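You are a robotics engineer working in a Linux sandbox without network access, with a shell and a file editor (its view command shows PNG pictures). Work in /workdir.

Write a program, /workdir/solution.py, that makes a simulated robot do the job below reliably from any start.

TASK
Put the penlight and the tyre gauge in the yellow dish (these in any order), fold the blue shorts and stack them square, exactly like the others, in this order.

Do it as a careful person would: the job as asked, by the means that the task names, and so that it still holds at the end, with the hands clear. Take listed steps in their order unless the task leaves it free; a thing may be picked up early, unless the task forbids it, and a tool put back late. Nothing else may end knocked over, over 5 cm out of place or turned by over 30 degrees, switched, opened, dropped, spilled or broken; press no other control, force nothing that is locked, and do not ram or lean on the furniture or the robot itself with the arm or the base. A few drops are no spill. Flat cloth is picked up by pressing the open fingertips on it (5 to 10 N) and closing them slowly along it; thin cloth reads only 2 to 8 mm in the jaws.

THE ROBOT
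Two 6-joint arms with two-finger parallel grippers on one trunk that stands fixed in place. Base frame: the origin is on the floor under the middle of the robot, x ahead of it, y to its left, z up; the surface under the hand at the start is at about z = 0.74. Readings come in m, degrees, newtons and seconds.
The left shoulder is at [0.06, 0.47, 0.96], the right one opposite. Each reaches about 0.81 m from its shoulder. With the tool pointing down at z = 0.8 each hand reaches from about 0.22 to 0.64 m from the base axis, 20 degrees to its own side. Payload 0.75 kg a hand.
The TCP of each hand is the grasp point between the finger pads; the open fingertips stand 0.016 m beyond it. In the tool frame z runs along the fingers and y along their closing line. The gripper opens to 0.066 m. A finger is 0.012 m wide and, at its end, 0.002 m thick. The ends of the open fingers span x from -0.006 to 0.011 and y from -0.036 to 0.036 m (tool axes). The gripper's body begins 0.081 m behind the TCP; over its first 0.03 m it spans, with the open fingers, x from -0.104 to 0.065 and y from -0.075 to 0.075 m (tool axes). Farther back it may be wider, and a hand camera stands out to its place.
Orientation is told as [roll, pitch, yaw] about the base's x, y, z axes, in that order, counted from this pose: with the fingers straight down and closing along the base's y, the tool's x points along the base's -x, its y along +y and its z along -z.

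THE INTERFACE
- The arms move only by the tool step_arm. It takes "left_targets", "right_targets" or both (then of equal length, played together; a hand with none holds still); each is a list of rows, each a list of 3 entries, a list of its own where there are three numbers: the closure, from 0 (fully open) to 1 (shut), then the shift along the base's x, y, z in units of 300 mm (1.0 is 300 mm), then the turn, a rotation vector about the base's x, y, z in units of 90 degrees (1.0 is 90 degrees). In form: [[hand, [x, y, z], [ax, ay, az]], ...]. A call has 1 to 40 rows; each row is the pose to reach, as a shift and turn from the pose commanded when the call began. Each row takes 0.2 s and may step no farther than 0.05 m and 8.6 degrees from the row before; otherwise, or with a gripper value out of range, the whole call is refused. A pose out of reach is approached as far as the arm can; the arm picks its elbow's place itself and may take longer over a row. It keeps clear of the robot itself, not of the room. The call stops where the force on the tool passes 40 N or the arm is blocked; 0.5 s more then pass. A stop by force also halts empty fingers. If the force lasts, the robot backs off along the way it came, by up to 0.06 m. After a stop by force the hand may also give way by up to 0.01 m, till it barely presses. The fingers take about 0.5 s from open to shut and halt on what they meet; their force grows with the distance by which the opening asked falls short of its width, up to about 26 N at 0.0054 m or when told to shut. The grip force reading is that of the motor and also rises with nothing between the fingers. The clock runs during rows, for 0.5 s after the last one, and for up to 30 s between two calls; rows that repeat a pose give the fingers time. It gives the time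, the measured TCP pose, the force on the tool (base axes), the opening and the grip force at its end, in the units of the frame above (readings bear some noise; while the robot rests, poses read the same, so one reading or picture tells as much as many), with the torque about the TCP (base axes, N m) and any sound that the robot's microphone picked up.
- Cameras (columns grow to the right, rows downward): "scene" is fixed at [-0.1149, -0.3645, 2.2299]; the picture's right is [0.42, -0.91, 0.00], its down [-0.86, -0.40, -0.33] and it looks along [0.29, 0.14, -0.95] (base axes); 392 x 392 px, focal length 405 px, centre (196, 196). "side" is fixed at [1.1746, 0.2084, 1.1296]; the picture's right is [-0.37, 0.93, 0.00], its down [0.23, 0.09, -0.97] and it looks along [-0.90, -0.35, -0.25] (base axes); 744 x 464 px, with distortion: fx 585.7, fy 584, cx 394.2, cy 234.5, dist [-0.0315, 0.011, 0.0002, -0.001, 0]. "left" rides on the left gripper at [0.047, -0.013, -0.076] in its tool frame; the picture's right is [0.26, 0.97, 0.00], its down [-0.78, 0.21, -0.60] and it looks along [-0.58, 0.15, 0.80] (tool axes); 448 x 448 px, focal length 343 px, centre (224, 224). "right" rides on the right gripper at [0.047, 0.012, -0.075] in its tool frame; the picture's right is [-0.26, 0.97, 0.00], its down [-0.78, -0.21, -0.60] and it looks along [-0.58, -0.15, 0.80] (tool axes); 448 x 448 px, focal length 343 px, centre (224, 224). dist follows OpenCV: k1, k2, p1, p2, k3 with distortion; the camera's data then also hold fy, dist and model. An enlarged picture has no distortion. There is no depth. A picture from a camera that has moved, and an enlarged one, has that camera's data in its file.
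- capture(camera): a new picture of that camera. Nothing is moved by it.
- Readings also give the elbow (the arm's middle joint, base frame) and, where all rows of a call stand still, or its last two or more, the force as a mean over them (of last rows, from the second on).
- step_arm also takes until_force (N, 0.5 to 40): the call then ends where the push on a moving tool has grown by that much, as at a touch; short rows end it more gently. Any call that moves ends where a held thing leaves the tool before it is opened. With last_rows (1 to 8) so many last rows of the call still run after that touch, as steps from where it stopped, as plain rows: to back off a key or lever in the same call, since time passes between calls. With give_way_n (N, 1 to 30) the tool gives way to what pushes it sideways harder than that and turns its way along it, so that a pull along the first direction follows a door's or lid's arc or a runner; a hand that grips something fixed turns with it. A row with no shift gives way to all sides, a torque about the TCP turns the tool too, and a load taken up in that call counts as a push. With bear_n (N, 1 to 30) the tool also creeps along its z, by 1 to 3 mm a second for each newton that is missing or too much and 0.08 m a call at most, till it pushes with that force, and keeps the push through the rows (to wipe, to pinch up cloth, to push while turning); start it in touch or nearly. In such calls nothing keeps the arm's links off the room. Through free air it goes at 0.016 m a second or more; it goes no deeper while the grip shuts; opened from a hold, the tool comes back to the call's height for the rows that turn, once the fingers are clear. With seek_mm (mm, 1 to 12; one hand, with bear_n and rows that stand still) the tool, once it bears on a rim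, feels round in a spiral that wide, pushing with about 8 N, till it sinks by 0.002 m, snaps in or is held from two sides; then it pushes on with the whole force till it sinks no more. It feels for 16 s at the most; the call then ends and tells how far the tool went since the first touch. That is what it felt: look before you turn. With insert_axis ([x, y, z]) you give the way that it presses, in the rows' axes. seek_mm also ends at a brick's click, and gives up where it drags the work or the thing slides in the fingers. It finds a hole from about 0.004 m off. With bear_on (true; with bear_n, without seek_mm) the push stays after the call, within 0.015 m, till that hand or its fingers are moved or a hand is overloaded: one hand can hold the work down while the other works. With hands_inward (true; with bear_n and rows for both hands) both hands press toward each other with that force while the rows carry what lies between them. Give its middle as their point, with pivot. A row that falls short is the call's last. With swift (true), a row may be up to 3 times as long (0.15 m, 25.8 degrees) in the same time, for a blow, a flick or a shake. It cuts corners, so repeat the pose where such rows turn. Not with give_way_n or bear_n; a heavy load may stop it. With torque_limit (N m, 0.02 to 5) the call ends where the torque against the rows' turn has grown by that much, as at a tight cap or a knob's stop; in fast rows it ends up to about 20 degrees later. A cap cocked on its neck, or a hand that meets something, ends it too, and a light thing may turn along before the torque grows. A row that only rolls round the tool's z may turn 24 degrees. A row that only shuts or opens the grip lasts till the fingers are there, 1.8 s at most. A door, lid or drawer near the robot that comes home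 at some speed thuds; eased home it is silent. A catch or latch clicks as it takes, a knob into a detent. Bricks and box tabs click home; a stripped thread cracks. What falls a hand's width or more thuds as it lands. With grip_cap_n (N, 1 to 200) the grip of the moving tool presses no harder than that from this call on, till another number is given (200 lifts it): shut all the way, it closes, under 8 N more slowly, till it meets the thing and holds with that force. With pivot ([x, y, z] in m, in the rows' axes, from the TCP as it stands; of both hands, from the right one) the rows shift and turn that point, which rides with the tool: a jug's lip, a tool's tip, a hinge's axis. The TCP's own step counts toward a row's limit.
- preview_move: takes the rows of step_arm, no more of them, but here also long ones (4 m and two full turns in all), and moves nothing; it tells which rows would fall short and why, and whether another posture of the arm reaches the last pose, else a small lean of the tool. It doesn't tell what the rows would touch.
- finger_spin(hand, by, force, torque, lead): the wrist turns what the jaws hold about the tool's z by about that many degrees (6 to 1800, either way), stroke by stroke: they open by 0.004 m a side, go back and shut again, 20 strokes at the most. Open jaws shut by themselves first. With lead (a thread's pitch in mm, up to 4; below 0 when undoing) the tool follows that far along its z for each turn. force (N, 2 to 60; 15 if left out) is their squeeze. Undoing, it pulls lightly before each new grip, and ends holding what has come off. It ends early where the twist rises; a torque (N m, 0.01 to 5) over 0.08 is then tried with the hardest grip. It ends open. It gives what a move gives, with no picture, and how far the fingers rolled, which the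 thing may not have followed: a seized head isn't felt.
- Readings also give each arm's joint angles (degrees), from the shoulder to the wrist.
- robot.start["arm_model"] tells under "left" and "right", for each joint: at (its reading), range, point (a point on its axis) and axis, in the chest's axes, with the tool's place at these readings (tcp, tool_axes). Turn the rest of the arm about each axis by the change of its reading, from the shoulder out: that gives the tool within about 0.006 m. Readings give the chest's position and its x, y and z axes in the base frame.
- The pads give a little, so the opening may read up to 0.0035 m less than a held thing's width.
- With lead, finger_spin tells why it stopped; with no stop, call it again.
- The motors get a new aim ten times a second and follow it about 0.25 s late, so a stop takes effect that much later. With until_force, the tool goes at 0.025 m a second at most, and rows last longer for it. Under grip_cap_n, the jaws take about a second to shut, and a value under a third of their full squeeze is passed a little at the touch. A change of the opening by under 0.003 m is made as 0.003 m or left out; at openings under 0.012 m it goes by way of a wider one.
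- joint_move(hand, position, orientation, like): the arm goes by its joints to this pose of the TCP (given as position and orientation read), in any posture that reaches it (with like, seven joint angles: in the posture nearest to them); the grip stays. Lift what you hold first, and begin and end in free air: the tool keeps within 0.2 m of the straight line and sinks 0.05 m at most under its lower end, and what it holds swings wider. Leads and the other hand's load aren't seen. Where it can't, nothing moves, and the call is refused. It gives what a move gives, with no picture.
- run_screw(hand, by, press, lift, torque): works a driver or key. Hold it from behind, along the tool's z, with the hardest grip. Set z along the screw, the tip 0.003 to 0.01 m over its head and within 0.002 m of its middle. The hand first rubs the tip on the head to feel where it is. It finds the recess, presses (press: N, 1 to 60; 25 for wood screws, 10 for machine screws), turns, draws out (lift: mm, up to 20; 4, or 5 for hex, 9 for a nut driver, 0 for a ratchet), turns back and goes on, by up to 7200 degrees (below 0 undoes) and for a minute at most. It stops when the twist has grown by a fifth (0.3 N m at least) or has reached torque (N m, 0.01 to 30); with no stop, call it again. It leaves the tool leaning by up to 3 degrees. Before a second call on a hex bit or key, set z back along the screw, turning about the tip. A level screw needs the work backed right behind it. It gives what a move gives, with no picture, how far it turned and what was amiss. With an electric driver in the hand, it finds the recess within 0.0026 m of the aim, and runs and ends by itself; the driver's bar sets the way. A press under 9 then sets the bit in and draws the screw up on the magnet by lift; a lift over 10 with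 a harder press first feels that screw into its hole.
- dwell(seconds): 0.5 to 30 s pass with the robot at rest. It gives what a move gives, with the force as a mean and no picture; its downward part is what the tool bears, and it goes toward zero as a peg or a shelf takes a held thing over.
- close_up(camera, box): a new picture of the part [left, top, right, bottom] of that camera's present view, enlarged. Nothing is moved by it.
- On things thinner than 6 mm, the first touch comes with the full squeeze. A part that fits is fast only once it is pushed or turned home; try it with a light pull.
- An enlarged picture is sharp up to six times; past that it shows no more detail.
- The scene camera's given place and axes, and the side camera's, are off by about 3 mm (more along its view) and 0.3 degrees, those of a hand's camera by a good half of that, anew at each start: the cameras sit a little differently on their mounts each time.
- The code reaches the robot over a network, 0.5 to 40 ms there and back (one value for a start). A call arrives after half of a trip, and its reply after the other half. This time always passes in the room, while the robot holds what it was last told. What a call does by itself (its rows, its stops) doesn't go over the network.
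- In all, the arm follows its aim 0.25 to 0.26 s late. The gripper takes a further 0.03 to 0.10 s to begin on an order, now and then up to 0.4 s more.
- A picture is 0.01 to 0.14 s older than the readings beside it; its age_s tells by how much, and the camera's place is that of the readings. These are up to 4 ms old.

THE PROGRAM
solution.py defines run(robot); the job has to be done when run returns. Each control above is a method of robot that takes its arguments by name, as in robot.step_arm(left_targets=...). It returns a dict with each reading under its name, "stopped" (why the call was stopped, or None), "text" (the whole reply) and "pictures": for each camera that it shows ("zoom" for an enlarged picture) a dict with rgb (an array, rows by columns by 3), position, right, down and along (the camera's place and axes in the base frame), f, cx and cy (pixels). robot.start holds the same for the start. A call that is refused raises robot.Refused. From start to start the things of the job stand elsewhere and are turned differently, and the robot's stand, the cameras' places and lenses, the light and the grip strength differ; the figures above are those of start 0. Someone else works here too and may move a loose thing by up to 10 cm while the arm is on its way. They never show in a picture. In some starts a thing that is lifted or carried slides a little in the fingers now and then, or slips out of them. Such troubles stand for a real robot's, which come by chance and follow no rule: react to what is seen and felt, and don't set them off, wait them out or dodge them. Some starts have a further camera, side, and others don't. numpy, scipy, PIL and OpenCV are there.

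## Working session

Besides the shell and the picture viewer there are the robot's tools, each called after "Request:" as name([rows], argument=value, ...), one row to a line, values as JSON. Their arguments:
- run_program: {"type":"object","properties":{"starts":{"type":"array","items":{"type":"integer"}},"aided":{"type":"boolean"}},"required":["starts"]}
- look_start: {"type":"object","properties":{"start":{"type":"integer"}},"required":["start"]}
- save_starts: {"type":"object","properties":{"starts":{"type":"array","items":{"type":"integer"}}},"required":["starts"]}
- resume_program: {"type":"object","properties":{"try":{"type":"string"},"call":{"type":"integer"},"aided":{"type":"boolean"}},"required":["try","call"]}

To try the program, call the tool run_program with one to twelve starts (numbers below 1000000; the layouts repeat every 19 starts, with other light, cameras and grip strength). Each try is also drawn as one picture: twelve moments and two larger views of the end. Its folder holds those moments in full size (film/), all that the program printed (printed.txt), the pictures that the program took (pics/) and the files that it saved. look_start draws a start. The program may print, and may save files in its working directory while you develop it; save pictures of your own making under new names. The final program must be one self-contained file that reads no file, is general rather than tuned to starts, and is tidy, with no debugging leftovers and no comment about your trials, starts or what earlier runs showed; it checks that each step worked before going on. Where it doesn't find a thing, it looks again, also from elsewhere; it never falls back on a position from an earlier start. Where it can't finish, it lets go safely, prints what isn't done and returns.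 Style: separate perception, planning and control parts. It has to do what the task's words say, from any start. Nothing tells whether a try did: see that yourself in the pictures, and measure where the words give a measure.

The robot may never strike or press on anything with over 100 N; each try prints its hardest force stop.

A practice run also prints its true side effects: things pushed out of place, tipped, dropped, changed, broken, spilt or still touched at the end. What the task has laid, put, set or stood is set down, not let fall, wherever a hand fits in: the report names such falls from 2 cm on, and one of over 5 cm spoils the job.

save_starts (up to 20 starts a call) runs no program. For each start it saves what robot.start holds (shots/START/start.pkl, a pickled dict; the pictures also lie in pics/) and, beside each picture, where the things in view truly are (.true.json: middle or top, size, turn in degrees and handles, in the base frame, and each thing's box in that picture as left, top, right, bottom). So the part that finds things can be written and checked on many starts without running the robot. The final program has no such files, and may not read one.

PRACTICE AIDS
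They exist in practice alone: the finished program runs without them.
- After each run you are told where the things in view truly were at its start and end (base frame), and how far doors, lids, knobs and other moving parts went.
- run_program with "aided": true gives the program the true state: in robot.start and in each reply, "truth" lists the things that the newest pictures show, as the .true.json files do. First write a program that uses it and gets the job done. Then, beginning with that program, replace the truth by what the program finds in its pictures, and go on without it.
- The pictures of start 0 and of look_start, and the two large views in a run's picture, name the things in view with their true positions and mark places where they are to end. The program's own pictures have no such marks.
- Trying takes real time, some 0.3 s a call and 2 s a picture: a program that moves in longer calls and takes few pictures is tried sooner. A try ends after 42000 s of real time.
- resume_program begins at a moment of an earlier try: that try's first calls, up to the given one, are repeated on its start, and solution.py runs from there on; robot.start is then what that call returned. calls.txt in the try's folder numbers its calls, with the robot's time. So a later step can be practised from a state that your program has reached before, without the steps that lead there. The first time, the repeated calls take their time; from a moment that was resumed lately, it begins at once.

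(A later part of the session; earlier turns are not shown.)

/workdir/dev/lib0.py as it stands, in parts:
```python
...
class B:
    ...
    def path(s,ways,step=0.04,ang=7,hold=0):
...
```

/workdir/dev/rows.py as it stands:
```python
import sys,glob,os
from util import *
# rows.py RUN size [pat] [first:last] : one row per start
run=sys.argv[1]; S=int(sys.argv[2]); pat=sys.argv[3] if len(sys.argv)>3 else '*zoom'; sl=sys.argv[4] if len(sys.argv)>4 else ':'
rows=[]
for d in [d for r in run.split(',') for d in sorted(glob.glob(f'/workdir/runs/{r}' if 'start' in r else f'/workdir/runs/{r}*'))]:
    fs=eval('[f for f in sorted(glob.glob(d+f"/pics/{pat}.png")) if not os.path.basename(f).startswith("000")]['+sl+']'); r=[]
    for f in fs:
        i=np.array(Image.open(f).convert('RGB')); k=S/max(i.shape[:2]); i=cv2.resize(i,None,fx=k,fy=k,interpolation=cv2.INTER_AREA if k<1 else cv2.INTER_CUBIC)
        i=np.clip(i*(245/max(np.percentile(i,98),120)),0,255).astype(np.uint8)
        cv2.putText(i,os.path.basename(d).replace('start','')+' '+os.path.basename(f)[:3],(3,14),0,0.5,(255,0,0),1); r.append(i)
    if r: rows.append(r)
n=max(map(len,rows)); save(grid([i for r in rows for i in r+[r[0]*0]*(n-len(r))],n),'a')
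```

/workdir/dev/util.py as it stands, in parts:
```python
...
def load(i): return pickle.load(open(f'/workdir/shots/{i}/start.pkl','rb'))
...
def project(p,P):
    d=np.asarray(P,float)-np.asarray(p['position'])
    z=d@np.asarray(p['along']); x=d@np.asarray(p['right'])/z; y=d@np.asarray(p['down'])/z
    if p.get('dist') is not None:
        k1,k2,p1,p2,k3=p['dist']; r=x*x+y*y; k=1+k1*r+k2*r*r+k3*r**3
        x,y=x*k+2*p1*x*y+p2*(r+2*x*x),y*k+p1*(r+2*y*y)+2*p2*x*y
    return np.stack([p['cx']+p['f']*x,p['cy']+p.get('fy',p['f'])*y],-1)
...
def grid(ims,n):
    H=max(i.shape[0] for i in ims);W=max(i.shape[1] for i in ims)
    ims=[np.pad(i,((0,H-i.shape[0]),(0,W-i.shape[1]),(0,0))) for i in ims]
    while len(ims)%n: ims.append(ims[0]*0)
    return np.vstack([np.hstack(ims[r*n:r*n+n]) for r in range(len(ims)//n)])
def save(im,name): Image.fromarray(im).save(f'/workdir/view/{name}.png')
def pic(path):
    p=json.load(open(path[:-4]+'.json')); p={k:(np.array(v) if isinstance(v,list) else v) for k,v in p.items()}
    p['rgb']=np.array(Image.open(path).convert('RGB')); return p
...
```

```bash
cd /workdir/dev; python3 rows.py 017,018 400 '*zoom' -4:; for d in 017_start7 018_start4; do grep  "gather\|SPAN\|PACK\|^H\|>>\| push" ../runs/$d/log.txt | sed -e 's/\[ */[/g' -e 's/  */ /g'| cut -c1-200; done
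```

```text
#5 [95.3 rt21] gather<pinch | l [0.321 -0.114 0.758] e[1 3 10] F[-1 3 10] o0.0076 g17 y-14 t33 | r [0.559 -0.13 0.763] e[-1 -2 11] F[-4 -2 9] o0.0086 g21 y-3 t13
#6 [96.2 rt27] gather<pinch | l [0.317 -0.106 0.761] e[-2 8 -25] F[3 -8 -2] o0.0065 g14 y-14 t32 | r [0.551 -0.135 0.769] e[-7 -6 -19] F[6 5 -2] o0.0071 g19 y-3 t11
#7 [97.1 rt34] tighten<gather | l [0.317 -0.106 0.761] e[-2 8 -25] F[1 -7 -2] o0.0065 g15 y-14 t32
SPAN3 0.25920067515344164
#6 [97.0 rt41] gather<pinch | l [0.341 -0.064 0.761] e[0 -2 9] F[-1 3 10] o0.0065 g29 y-5 t17 | r [0.545 -0.075 0.762] e[3 2 18] F[2 3 14] o0.0097 g26 y-4 t18
#7 [98.6 rt57] gather<pinch | l [0.337 -0.054 0.764] e[-2 7 -23] F[4 -8 0] o0.0062 g28 y-5 t16 | r [0.536 -0.082 0.769] e[-6 -5 -18] F[6 7 0] o0.0067 g27 y-4 t15
SPAN3 0.2055803735768568
PACK Frame(origin=array([0.367, 0.133]), angle=np.float64(0.09995178582980202)) 0.004846693848562856
#16 [117.2 rt161] push<main | r [0.343 0.002 0.771] e[1 -1 11] F[0 2 1] o0.0645 g0 y0 t1
#17 [119.1 rt170] push<main | r [0.435 0.004 0.767] e[-27 1 7] F[-3 -3 2] o0.0645 g0 y0 t1
 >> right hand OOR: row 7 (row 7: joint 2 at its end (1 is at the shoulder); short by 0.007 m and 0.0 degrees)
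#18 [119.8 rt174] push<main | r [0.425 -0.005 0.761] e[10 -8 -6] F[9 8 4] o0.0643 g0 y1 t1
#19 [120.7 rt180] push<main | r [0.417 -0.007 0.818] e[2 -11 -29] F[0 -1 -3] o0.0645 g0 y0 t2
PACK Frame(origin=array([0.411, 0.132]), angle=np.float64(1.3104232586665319)) 0.005218671001438424
#23 [128.6 rt186] push<main | r [0.763 -0.585 0.777] e[6 -4 21] F[-9 1 14] o0.0 g26 y-14 t45
#24 [130.9 rt189] push<main | r [0.659 -0.561 0.784] e[18 -9 28] F[7 -3 14] o0.0 g26 y-16 t47
#25 [131.7 rt191] push<main | r [0.666 -0.565 0.777] e[6 -8 21] F[-8 -2 17] o0.0 g26 y-13 t46
#26 [132.8 rt192] push<main | r [0.659 -0.558 0.814] e[-1 -1 -22] F[3 0 -2] o0.0 g26 y-13 t42
#30 [140.4 rt198] push<main | r [0.669 -0.267 0.792] e[10 0 34] F[-14 -7 23] o0.0645 g3 y70 t30
#31 [142.3 rt201] push<main | r [0.65 -0.336 0.793] e[14 28 35] F[8 10 23] o0.0635 g0 y70 t32
#32 [143.0 rt201] push<main | r [0.65 -0.336 0.793] e[10 8 35] F[-15 0 26] o0.0648 g4 y70 t31
#33 [143.9 rt203] push<main | r [0.636 -0.345 0.808] e[-4 -1 -30] F[0 1 -2] o0.0635 g0 y71 t27
```

View /workdir/view/a.png

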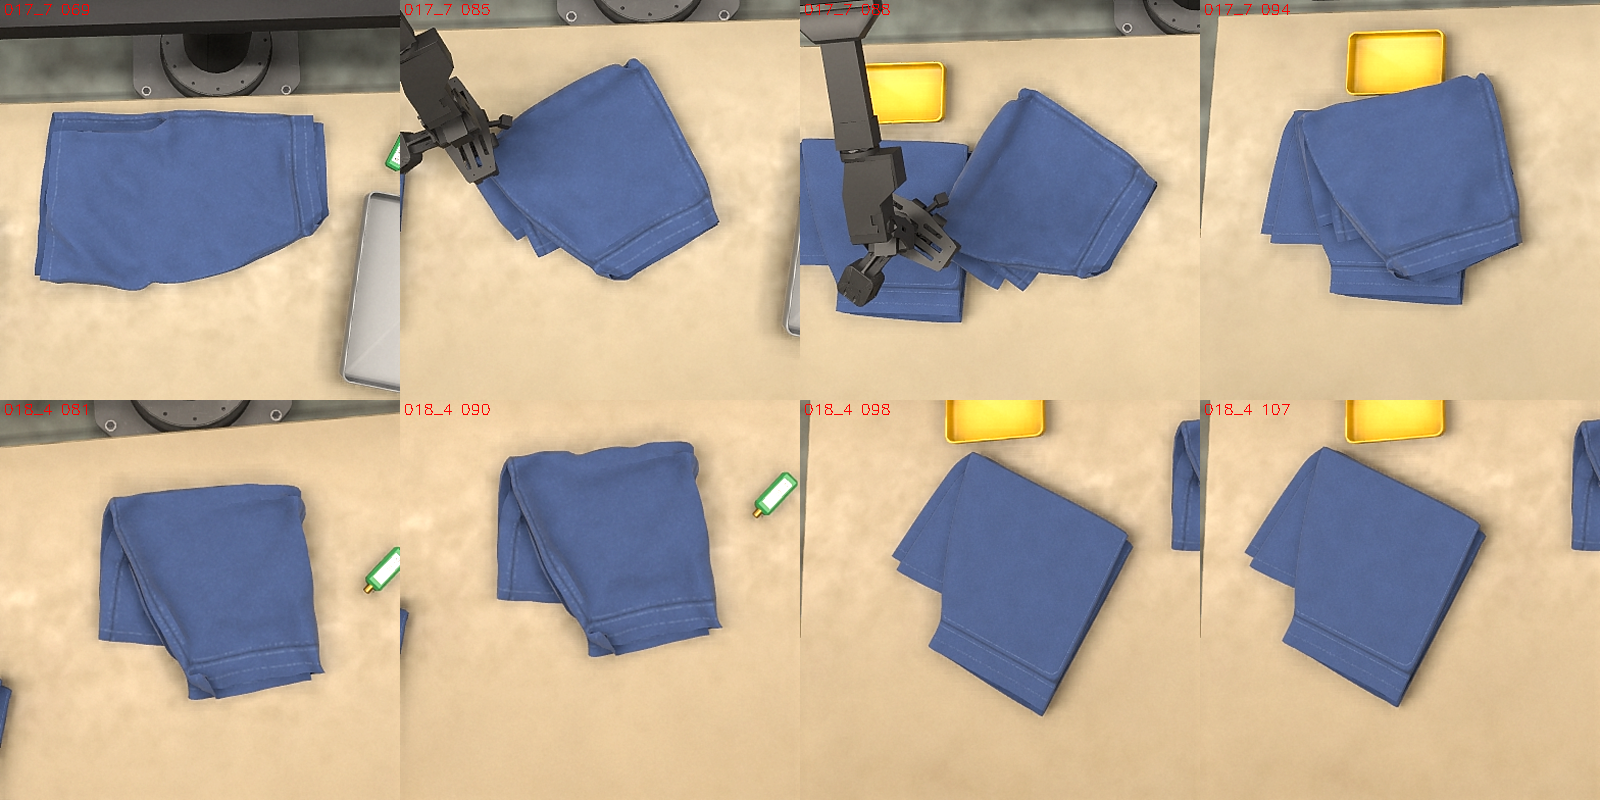

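```bash
cd /workdir/dev
python3 - <<'E'
import sys,glob; sys.path.insert(0,'/workdir/dev')
from util import *
T=json.load(open('/workdir/shots/1/pics/000_scene.true.json')); print([k for k in T]); 
for t in T['things']:
    if 'shorts' in t['name']: print(t)
print({k:v for k,v in T.items() if k!='things'})
ims=[]
def rect(f,c,ang,z):
    p=pic(f); u=np.array([np.cos(np.radians(ang)),np.sin(np.radians(ang))]); v=np.array([-u[1],u[0]])
    s=np.arange(0.2,-0.2,-0.0006); U,V=np.meshgrid(s,s,indexing='ij'); P=np.array(c)+U[...,None]*u+V[...,None]*v
    uv=project(p,np.dstack([P,np.full_like(U,z)])).astype(np.float32)-0.5; im=cv2.remap(p['rgb'],uv[...,0],uv[...,1],cv2.INTER_CUBIC)
    im=np.clip(im*1.25,0,255).astype(np.uint8)
    a,b=[int((0.2-x)/0.0006) for x in (0.139,-0.139)]; c0,c1=[int((0.2-x)/0.0006) for x in (0.1585,-0.1585)]
    cv2.rectangle(im,(c0,a),(c1,b),(255,0,0),1); return im
ims.append(rect('/workdir/runs/018_start4/pics/107_zoom.png',(0.598,-0.489),-29,0.772))
ims.append(rect('/workdir/runs/018_start4/pics/081_zoom.png',(0.505,-0.015),0,0.755))
ims.append(rect('/workdir/runs/017_start7/pics/094_zoom.png',(0.545,-0.475),17,0.78))
save(grid(ims,3),'a')
E
```

```text
['time_s', 'things']
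{'name': 'blue shorts', 'centre': [0.513, 0.505, 0.777], 'corners': [[0.41, 0.565, 0.745], [0.434, 0.416, 0.777], [0.66, 0.459, 0.746], [0.641, 0.579, 0.747]], 'top_z': 0.859, 'own_corners': [[0.5, 0.46, 0.745], [0.63, 0.462, 0.745], [0.635, 0.566, 0.75], [0.488, 0.6, 0.746]], 'lies_open': 0.18, 'neck': [0.59, 0.521, 0.745], 'box': [273, 250, 333, 325]}
{'name': 'folded blue shorts', 'centre': [0.534, -0.274, 0.764], 'size': [0.317, 0.278, 0.016], 'yaw': -92.0, 'tilt': 0, 'foot_top_z': [0.756, 0.772], 'box': [46, 221, 138, 308]}
{'name': 'folded blue shorts', 'centre': [0.525, -0.272, 0.748], 'size': [0.317, 0.278, 0.016], 'yaw': -95.0, 'tilt': 0, 'foot_top_z': [0.737, 0.758], 'box': [57, 237, 141, 311]}
{'time_s': 0.0}
```

View /workdir/view/a.png

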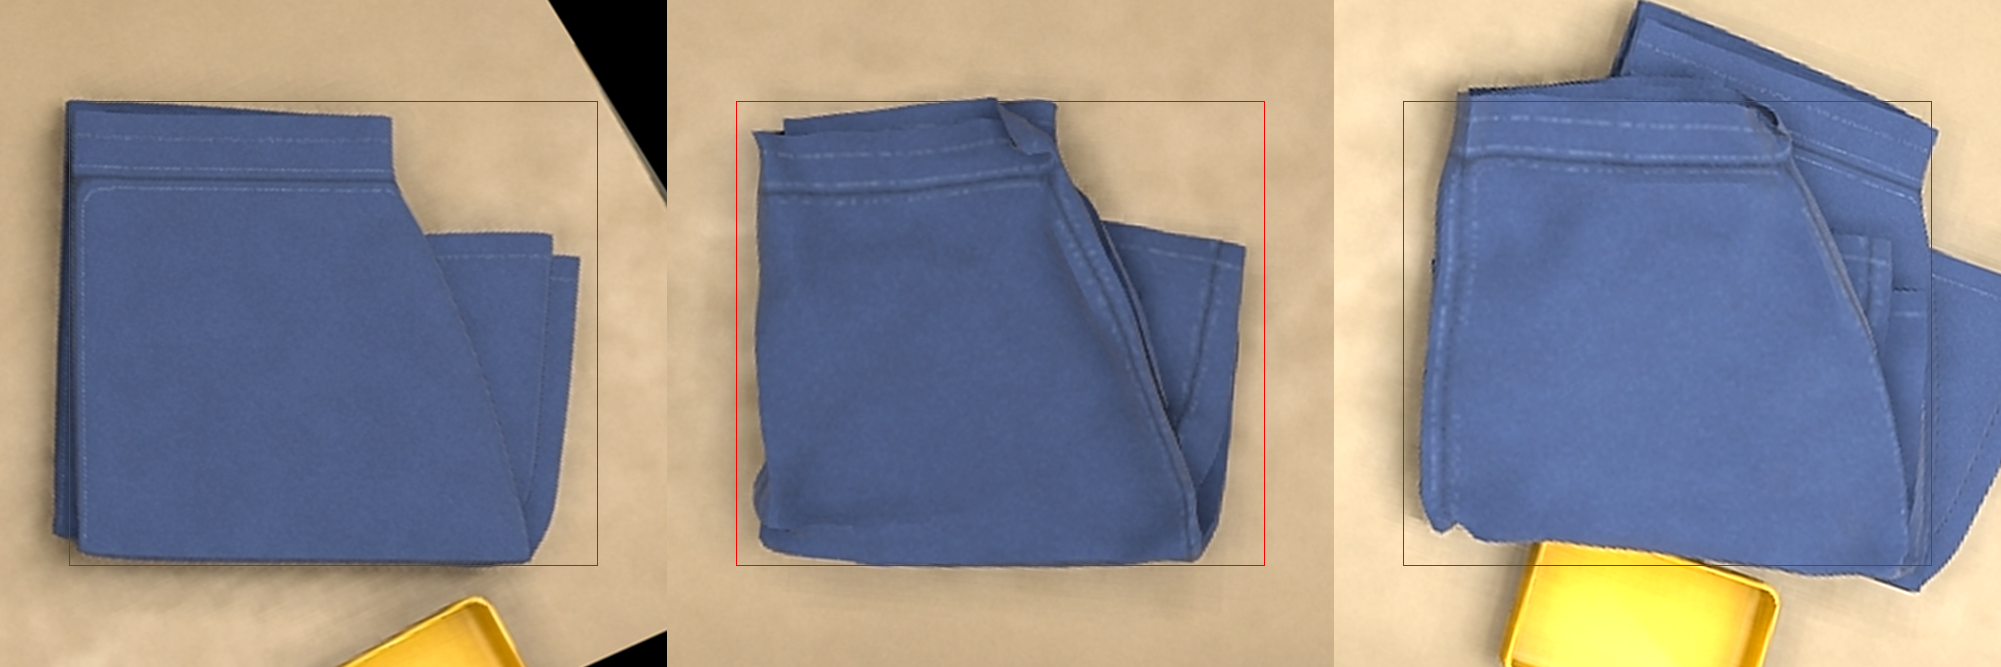

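```bash
cd /workdir/dev; python3 - <<'E'
import sys,glob; sys.path.insert(0,'/workdir/dev')
from util import *
ims=[]
def rect(f,c,ang,z):
    p=pic(f); u=np.array([np.cos(np.radians(ang)),np.sin(np.radians(ang))]); v=np.array([-u[1],u[0]])
    s=np.arange(0.2,-0.2,-0.0008); U,V=np.meshgrid(s,s,indexing='ij'); P=np.array(c)+U[...,None]*u+V[...,None]*v
    uv=project(p,np.dstack([P,np.full_like(U,z)])).astype(np.float32)-0.5; im=cv2.remap(p['rgb'],uv[...,0],uv[...,1],cv2.INTER_CUBIC)
    im=np.clip(im*1.35,0,255).astype(np.uint8)
    a,b=[int((0.2-x)/0.0008) for x in (0.139,-0.139)]; c0,c1=[int((0.2-x)/0.0008) for x in (0.1585,-0.1585)]
    cv2.rectangle(im,(c0,a),(c1,b),(255,0,0),1); return im
ims.append(rect('/workdir/runs/011_start9/pics/084_zoom.png',(0.497,-0.328),-19,0.772))
ims.append(rect('/workdir/runs/018_start4/pics/098_zoom.png',(0.598,-0.489),-29,0.772))
ims.append(rect('/workdir/shots/1/pics/000_scene.png',(0.534,-0.274),-2,0.772))
ims.append(rect('/workdir/shots/7/pics/000_scene.png',(0.584,-0.56),-3,0.772))
i=np.array(Image.open('/workdir/runs/014_start7/pics/089_side.png').convert('RGB'))[190:320,0:260]; ims2=[cv2.resize(i,(1000,500),interpolation=cv2.INTER_CUBIC)]
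i=np.array(Image.open('/workdir/runs/015_start4/pics/083_side.png').convert('RGB'))[334:464,100:360]; ims2.append(cv2.resize(i,(1000,500),interpolation=cv2.INTER_CUBIC))
save(np.vstack([np.hstack([i[:500,:500] for i in ims]),np.hstack(ims2)]),'a')
E
for d in ../runs/0*; do grep -h "folded" $d/printed.txt 2>/dev/null | head -1; done | head
```

```text
[{'name': 'penlight', 'centre': [0.301, 0.319, 0.751], 'size': [0.08, 0.025, 0.022], 'yaw': 115.0, 'tilt': 0, 'foot_top_z': [0.74, 0.762]}, {'name': 'yellow dish inside', 'top': [0.27, -0.32, 0.744], 'size': [0.134, 0.084], 'yaw': -90.0}, {'name': 'tyre gauge', 'centre': [0.29, 0.574, 0.749], 'size': [0.077, 0.026, 0.018], 'yaw': 156.0, 'tilt': 0, 'foot_top_z': [0.74, 0.758]}, {'name': 'blue shorts', 'centre': [0.513, 0.505, 0.777], 'corners': [[0.41, 0.565, 0.745], [0.434, 0.416, 0.777], [0.66, 0.459, 0.746], [0.641, 0.579, 0.747]], 'top_z': 0.859, 'own_corners': [[0.5, 0.46, 0.745], [0.63, 0.462, 0.745], [0.635, 0.566, 0.75], [0.488, 0.6, 0.746]], 'lies_open': 0.18, 'neck': [0.59, 0.521, 0.745]}, {'name': 'grey laundry tray', 'centre': [0.534, 0.51, 0.762], 'size': [0.3, 0.23, 0.045], 'yaw': -3.0, 'tilt': 0, 'foot_top_z': [0.74, 0.785]}, {'name': 'yellow dish', 'centre': [0.27, -0.32, 0.752], 'size': [0.15, 0.1, 0.025], 'yaw': -90.0, 'tilt': 0, 'foot_top_z': [0.74, 0.765]}, {'name': 'folded blue shorts', 'centre': [0.534, -0.274, 0.764], 'size': [0.317, 0.278, 0.016], 'yaw': -92.0, 'tilt': 0, 'foot_top_z': [0.756, 0.772]}, {'name': 'folded blue shorts', 'centre': [0.525, -0.272, 0.748], 'size': [0.317, 0.278, 0.016], 'yaw': -95.0, 'tilt': 0, 'foot_top_z': [0.737, 0.758]}]
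```

View /workdir/view/a.png

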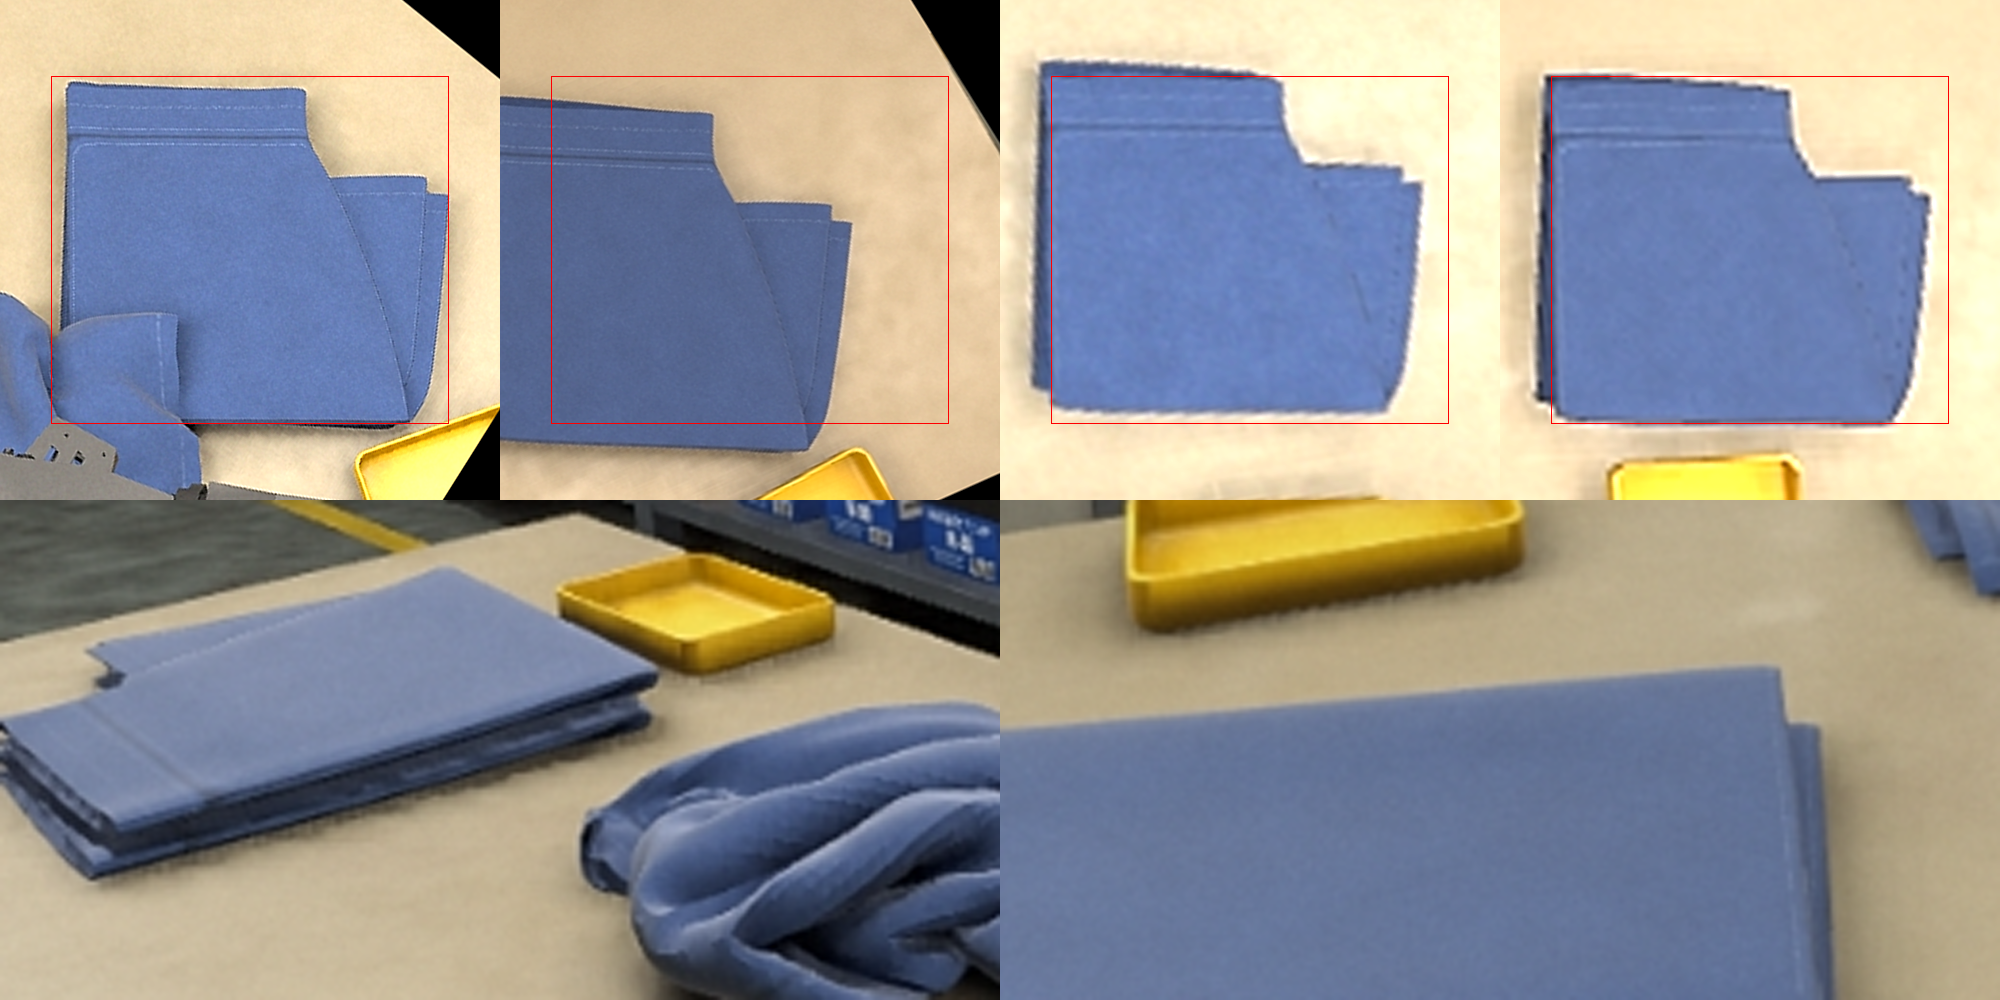

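```bash
cd /workdir && ls -la . src dev && cat src/a_geometry.py
```

```text
.:
total 72
drwxr-xr-x 10 agent agent  4096 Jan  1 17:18 .
drwxr-xr-x 22 root  root   4096 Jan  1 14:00 ..
drwxr-xr-x  2 agent agent  4096 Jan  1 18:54 __pycache__
drwxr-xr-x  2 agent agent  4096 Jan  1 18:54 dev
drwxr-xr-x  2 agent agent  4096 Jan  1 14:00 pics
drwxr-xr-x 59 agent agent  4096 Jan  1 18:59 runs
drwxr-xr-x 21 agent agent  4096 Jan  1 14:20 shots
-rw-r--r--  1 agent agent 29163 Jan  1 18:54 solution.py
drwxr-xr-x  2 agent agent  4096 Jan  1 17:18 src
drwxr-xr-x  3 agent agent  4096 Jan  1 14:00 start0
drwxr-xr-x  2 agent agent  4096 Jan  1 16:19 view

dev:
total 132
drwxr-xr-x  2 agent agent 4096 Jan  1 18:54 .
drwxr-xr-x 10 agent agent 4096 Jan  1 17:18 ..
-rw-r--r--  1 agent agent 2025 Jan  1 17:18 dbg.py
-rw-r--r--  1 agent agent  667 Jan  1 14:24 e1.py
-rw-r--r--  1 agent agent 1323 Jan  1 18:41 e10.py
-rw-r--r--  1 agent agent 3225 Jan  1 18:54 e11.py
-rw-r--r--  1 agent agent  932 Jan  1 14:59 e2.py
-rw-r--r--  1 agent agent  769 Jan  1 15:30 e3.py
-rw-r--r--  1 agent agent 1960 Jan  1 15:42 e4.py
-rw-r--r--  1 agent agent 1466 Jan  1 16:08 e5.py
-rw-r--r--  1 agent agent 2932 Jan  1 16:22 e6.py
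-rw-r--r--  1 agent agent 4400 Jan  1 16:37 e7.py
-rw-r--r--  1 agent agent 5648 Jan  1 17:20 e8.py
-rw-r--r--  1 agent agent 2744 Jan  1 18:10 e9.py
-rw-r--r--  1 agent agent 2242 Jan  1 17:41 fake.py
-rw-r--r--  1 agent agent  498 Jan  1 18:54 ft11.py
-rw-r--r--  1 agent agent  859 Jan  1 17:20 ft8.py
-rw-r--r--  1 agent agent  318 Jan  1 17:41 ft9.py
-rw-r--r--  1 agent agent  204 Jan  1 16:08 ids.py
-rw-r--r--  1 agent agent 1162 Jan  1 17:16 kin_test.py
-rw-r--r--  1 agent agent 9995 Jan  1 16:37 lib0.py
-rw-r--r--  1 agent agent  864 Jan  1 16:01 mark.py
-rwxr-xr-x  1 agent agent  174 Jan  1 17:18 mk.sh
-rw-r--r--  1 agent agent  989 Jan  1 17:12 rows.py
-rw-r--r--  1 agent agent 1135 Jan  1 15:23 show.py
-rw-r--r--  1 agent agent  694 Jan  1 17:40 t_pile.py
-rw-r--r--  1 agent agent 1714 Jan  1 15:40 util.py
-rw-r--r--  1 agent agent  155 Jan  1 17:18 wrap.py

src:
total 36
drwxr-xr-x  2 agent agent  4096 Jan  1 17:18 .
drwxr-xr-x 10 agent agent  4096 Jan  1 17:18 ..
-rw-r--r--  1 agent agent  9186 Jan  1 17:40 a_geometry.py
-rw-r--r--  1 agent agent  4080 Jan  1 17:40 b_perception.py
-rw-r--r--  1 agent agent 10288 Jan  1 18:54 c_control.py
"""Puts the penlight and the tyre gauge in the dish, then folds the shorts onto their pile."""
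from collections import namedtuple

import cv2
import numpy as np
from scipy import ndimage, optimize
from scipy.spatial.transform import Rotation

# ----------------------------------------------------------------------------
# Geometry
# ----------------------------------------------------------------------------

TABLE = 0.74
HANDS = ("left", "right")
SIDE = {"left": 1.0, "right": -1.0}
SHOULDER = {"left": np.array([0.06, 0.47, 0.96]), "right": np.array([0.06, -0.47, 0.96])}
UPPER_ARM, FOREARM, WRIST = 0.306, 0.300, 0.200
FINGERTIP = 0.016
FULL_OPENING = 0.066
DOWN = np.diag([-1.0, 1.0, -1.0])
UP = np.array([0.0, 0.0, 1.0])

# Folded shorts, from the corner where both folds meet; the waistband lies ahead and the legs' ends to the right.
FOLDED = np.array([(0, 0), (0.272, 0), (0.272, -0.19), (0.198, -0.21), (0.198, -0.30), (0.04, -0.285), (0, -0.267)])
PILE_TOP = TABLE + 0.032


class Setback(Exception):
    """A step could not be done as planned."""


def unit(vector):
    vector = np.asarray(vector, float)
    return vector / max(np.linalg.norm(vector), 1e-9)


def heading(vector):
    return float(np.degrees(np.arctan2(vector[1], vector[0])))


def direction(angle):
    return np.array([np.cos(np.radians(angle)), np.sin(np.radians(angle))])


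def left_of(vector):
    return np.array([-vector[1], vector[0]])


def wrapped(angle, period=360.0):
    return (angle + period / 2) % period - period / 2


def distance(a, b):
    return float(np.linalg.norm(np.asarray(a)[:2] - np.asarray(b)[:2]))


def at(point, z):
    return np.array([point[0], point[1], z], float)


def bearing(hand, point):
    """Direction in which the arm points when it reaches for this point."""
    return heading(np.asarray(point)[:2] - SHOULDER[hand][:2])


class Frame(namedtuple("Frame", "origin angle")):
    """A place and heading on the table; local points are (ahead, to the left)."""

    def world(self, points):
        ahead = direction(self.angle)
        return np.asarray(self.origin) + np.asarray(points, float) @ np.array([ahead, left_of(ahead)])

    def local(self, points):
        ahead = direction(self.angle)
        return (np.asarray(points, float)[..., :2] - self.origin) @ np.array([ahead, left_of(ahead)]).T


def along_outline(corners, spacing=0.006):
    """Points at even spacing round a polygon."""
    return np.vstack([np.linspace(a, b, max(int(distance(a, b) / spacing), 1), endpoint=False)
                      for a, b in zip(corners, np.roll(corners, -1, axis=0))])


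def tool_axes(yaw, tilt=0.0, towards=0.0):
    """Tool turned by yaw, whose fingers then lean by tilt towards a heading. Takes arrays."""
    yaw, tilt, towards = np.radians(np.broadcast_arrays(yaw, tilt, towards))
    zero = np.zeros_like(yaw, float)
    lean = Rotation.from_rotvec(np.stack([tilt * np.sin(towards), -tilt * np.cos(towards), zero], -1))
    turn = Rotation.from_rotvec(np.stack([zero, zero, yaw], -1))
    return (lean * turn).as_matrix() @ DOWN


def yaw_of(axes):
    """The tool's turn about the vertical, apart from its lean."""
    _, _, z, w = Rotation.from_matrix(axes @ DOWN).as_quat()
    return wrapped(2 * np.degrees(np.arctan2(z, w)))


def angle_between(axes, other):
    trace = np.sum(axes * other, axis=(-1, -2))
    return np.degrees(np.arccos(np.clip((trace - 1) / 2, -1, 1)))


# ----------------------------------------------------------------------------
# Planning: poses that the arms can take
# ----------------------------------------------------------------------------

Posture = namedtuple("Posture", "slack roll elbow wrist")

# Balls (x, y, z, radius in the tool frame) that enclose a gripper.
GRIPPER_BALLS = np.array([
    [0, 0, -0.01, 0.030], [0, 0, -0.05, 0.040], [0, 0.05, -0.095, 0.035], [0, -0.05, -0.095, 0.035],
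    [0.04, 0, -0.095, 0.030], [-0.08, 0, -0.11, 0.040], [0, 0, -0.14, 0.050], [0, 0, -0.20, 0.050]])


def posture(hand, position, axes):
    """The arm's elbow and wrist at a tool pose, and how many degrees are left to its nearest limit."""
    wrist = np.asarray(position) - WRIST * axes[..., 2]
    offset = wrist - SHOULDER[hand]
    out, up = np.hypot(offset[..., 0], offset[..., 1]), offset[..., 2]
    stretch = np.hypot(out, up)
    cosine = (UPPER_ARM ** 2 + stretch ** 2 - FOREARM ** 2) / (2 * UPPER_ARM * stretch)
    upper = np.arctan2(out, up) - np.arccos(np.clip(cosine, -1, 1))
    fore = np.arctan2(out - UPPER_ARM * np.sin(upper), up - UPPER_ARM * np.cos(upper))
    radial = offset * [1, 1, 0] / out[..., None]
    across = np.cross(UP, radial)
    along = radial * np.sin(fore)[..., None] + UP * np.cos(fore)[..., None]
    local = np.stack([np.cross(across, along), across, along], -2) @ axes
    bend = np.degrees(np.arccos(np.clip(local[..., 2, 2], -1, 1)))
    twist = np.degrees(np.arctan2(local[..., 1, 2], local[..., 0, 2]))
    roll = np.degrees(np.arctan2(local[..., 2, 1], -local[..., 2, 0]))
    shoulder = np.degrees(upper) - 11.3
    slack = np.min([(0.603 - stretch) / 0.002, 70 - shoulder, 175 - np.degrees(fore) + shoulder,
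                    126 - bend, bend - 12, 110 - np.abs(twist), 168 - np.abs(roll)], axis=0)
    elbow = SHOULDER[hand] + UPPER_ARM * (radial * np.sin(upper)[..., None] + UP * np.cos(upper)[..., None])
    return Posture(slack, roll, elbow, wrist)


def arm_balls(hand, position, axes):
    _, _, elbow, wrist = posture(hand, position, axes)
    centres = [position + axes @ ball[:3] for ball in GRIPPER_BALLS]
    centres += [wrist + share * (elbow - wrist) for share in (0.2, 0.4, 0.6, 0.8)]
    return np.stack(centres, -2), np.append(GRIPPER_BALLS[:, 3], [0.045] * 4)


def clearance(left_position, left_axes, right_position, right_axes):
    """Free space between the arms, for each left orientation (rows) and each right one (columns)."""
    left, radii = arm_balls("left", left_position, left_axes)
    right, _ = arm_balls("right", right_position, right_axes)
    gaps = np.linalg.norm(left[:, None, :, None] - right[None, :, None, :], axis=-1)
    return (gaps - radii[:, None] - radii).min(axis=(2, 3))


LEANS = np.array([(0, 0)] + [(tilt, towards) for tilt in range(5, 100, 5) for towards in range(0, 360, 15)], float)


def carry_options(hand, position, yaw, lean=(0.0, 0.0), before=None):
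    """Orientations that reach a position in free air, with their costs."""
    turns = np.repeat([0.0, -15, 15, -35, 35], len(LEANS))
    leans = np.tile(LEANS, (5, 1))
    axes = tool_axes(yaw + turns, leans[:, 0], leans[:, 1])
    wanted = tool_axes(yaw, *lean)
    cost = angle_between(axes, wanted) + 0.5 * np.abs(turns)
    if before is not None:
        cost += 0.25 * angle_between(axes, before)
    slack = posture(hand, position, axes).slack
    cost += 2.0 * np.clip(7 - slack, 0, None)
    usable = (slack > 1) & (lowest_body_height(position, axes) > TABLE + 0.012)
    return axes[usable], cost[usable]


def lowest_body_height(position, axes):
    corners = np.array([[x, y, -0.081] for x, y in ((-0.104, 0.03), (-0.104, -0.03), (0.065, 0), (0, 0.075), (0, -0.075))])
    return np.asarray(position)[..., 2] + (axes[..., 2, :] @ corners.T).min(axis=-1)


def pinch_options(hand, point, line, freedom, later_turn=0.0):
    """Orientations with level fingertips on a point, closing within freedom of a line, with their costs."""
    turns, flips, tilts = (grid.ravel() for grid in np.meshgrid(
        np.arange(-freedom, freedom + 1, 5.0), (0.0, 180.0), np.arange(-48, 49, 4.0)))
    yaws = line - 90 + turns + flips
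    axes = tool_axes(yaws, tilts, yaws)
    tcp = np.asarray(point) - FINGERTIP * axes[..., 2]
    slack = np.min([posture(hand, tcp + rise * UP, axes).slack for rise in (-0.02, 0.07)], axis=0)
    cost = np.abs(turns) + 0.5 * np.abs(tilts) + 0.05 * np.abs(wrapped(yaws - bearing(hand, point)))
    cost += 1.5 * np.clip(8 - slack, 0, None)
    usable = (slack > 1) & (lowest_body_height(tcp, axes) > point[2] + 0.012)
    usable &= np.abs(posture(hand, tcp, axes).roll - later_turn) < 165
    return axes[usable], cost[usable]


def choose_orientations(positions, options, gap=0.02):
    """The cheapest orientation for each hand, such that the arms keep apart."""
    for hand, (axes, _) in options.items():
        if not len(axes):
            raise Setback(f"the {hand} hand does not reach {np.round(positions[hand], 2)}")
    if len(options) == 1:
        return {hand: axes[np.argmin(cost)] for hand, (axes, cost) in options.items()}
    for stride in (1, 4, 16):
        best = {hand: np.argsort(cost)[:60 * stride:stride] for hand, (_, cost) in options.items()}
        left, right = (options[hand][0][best[hand]] for hand in HANDS)
        free = clearance(positions["left"], left, positions["right"], right)
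        cost = options["left"][1][best["left"]][:, None] + options["right"][1][best["right"]]
        cost = cost + 400 * np.clip(2 * gap - free, 0, None) + np.where(free > gap, 0, np.inf)
        if np.isfinite(cost.min()):
            row, column = np.unravel_index(np.argmin(cost), cost.shape)
            return {"left": left[row], "right": right[column]}
    raise Setback("the hands would meet")
```

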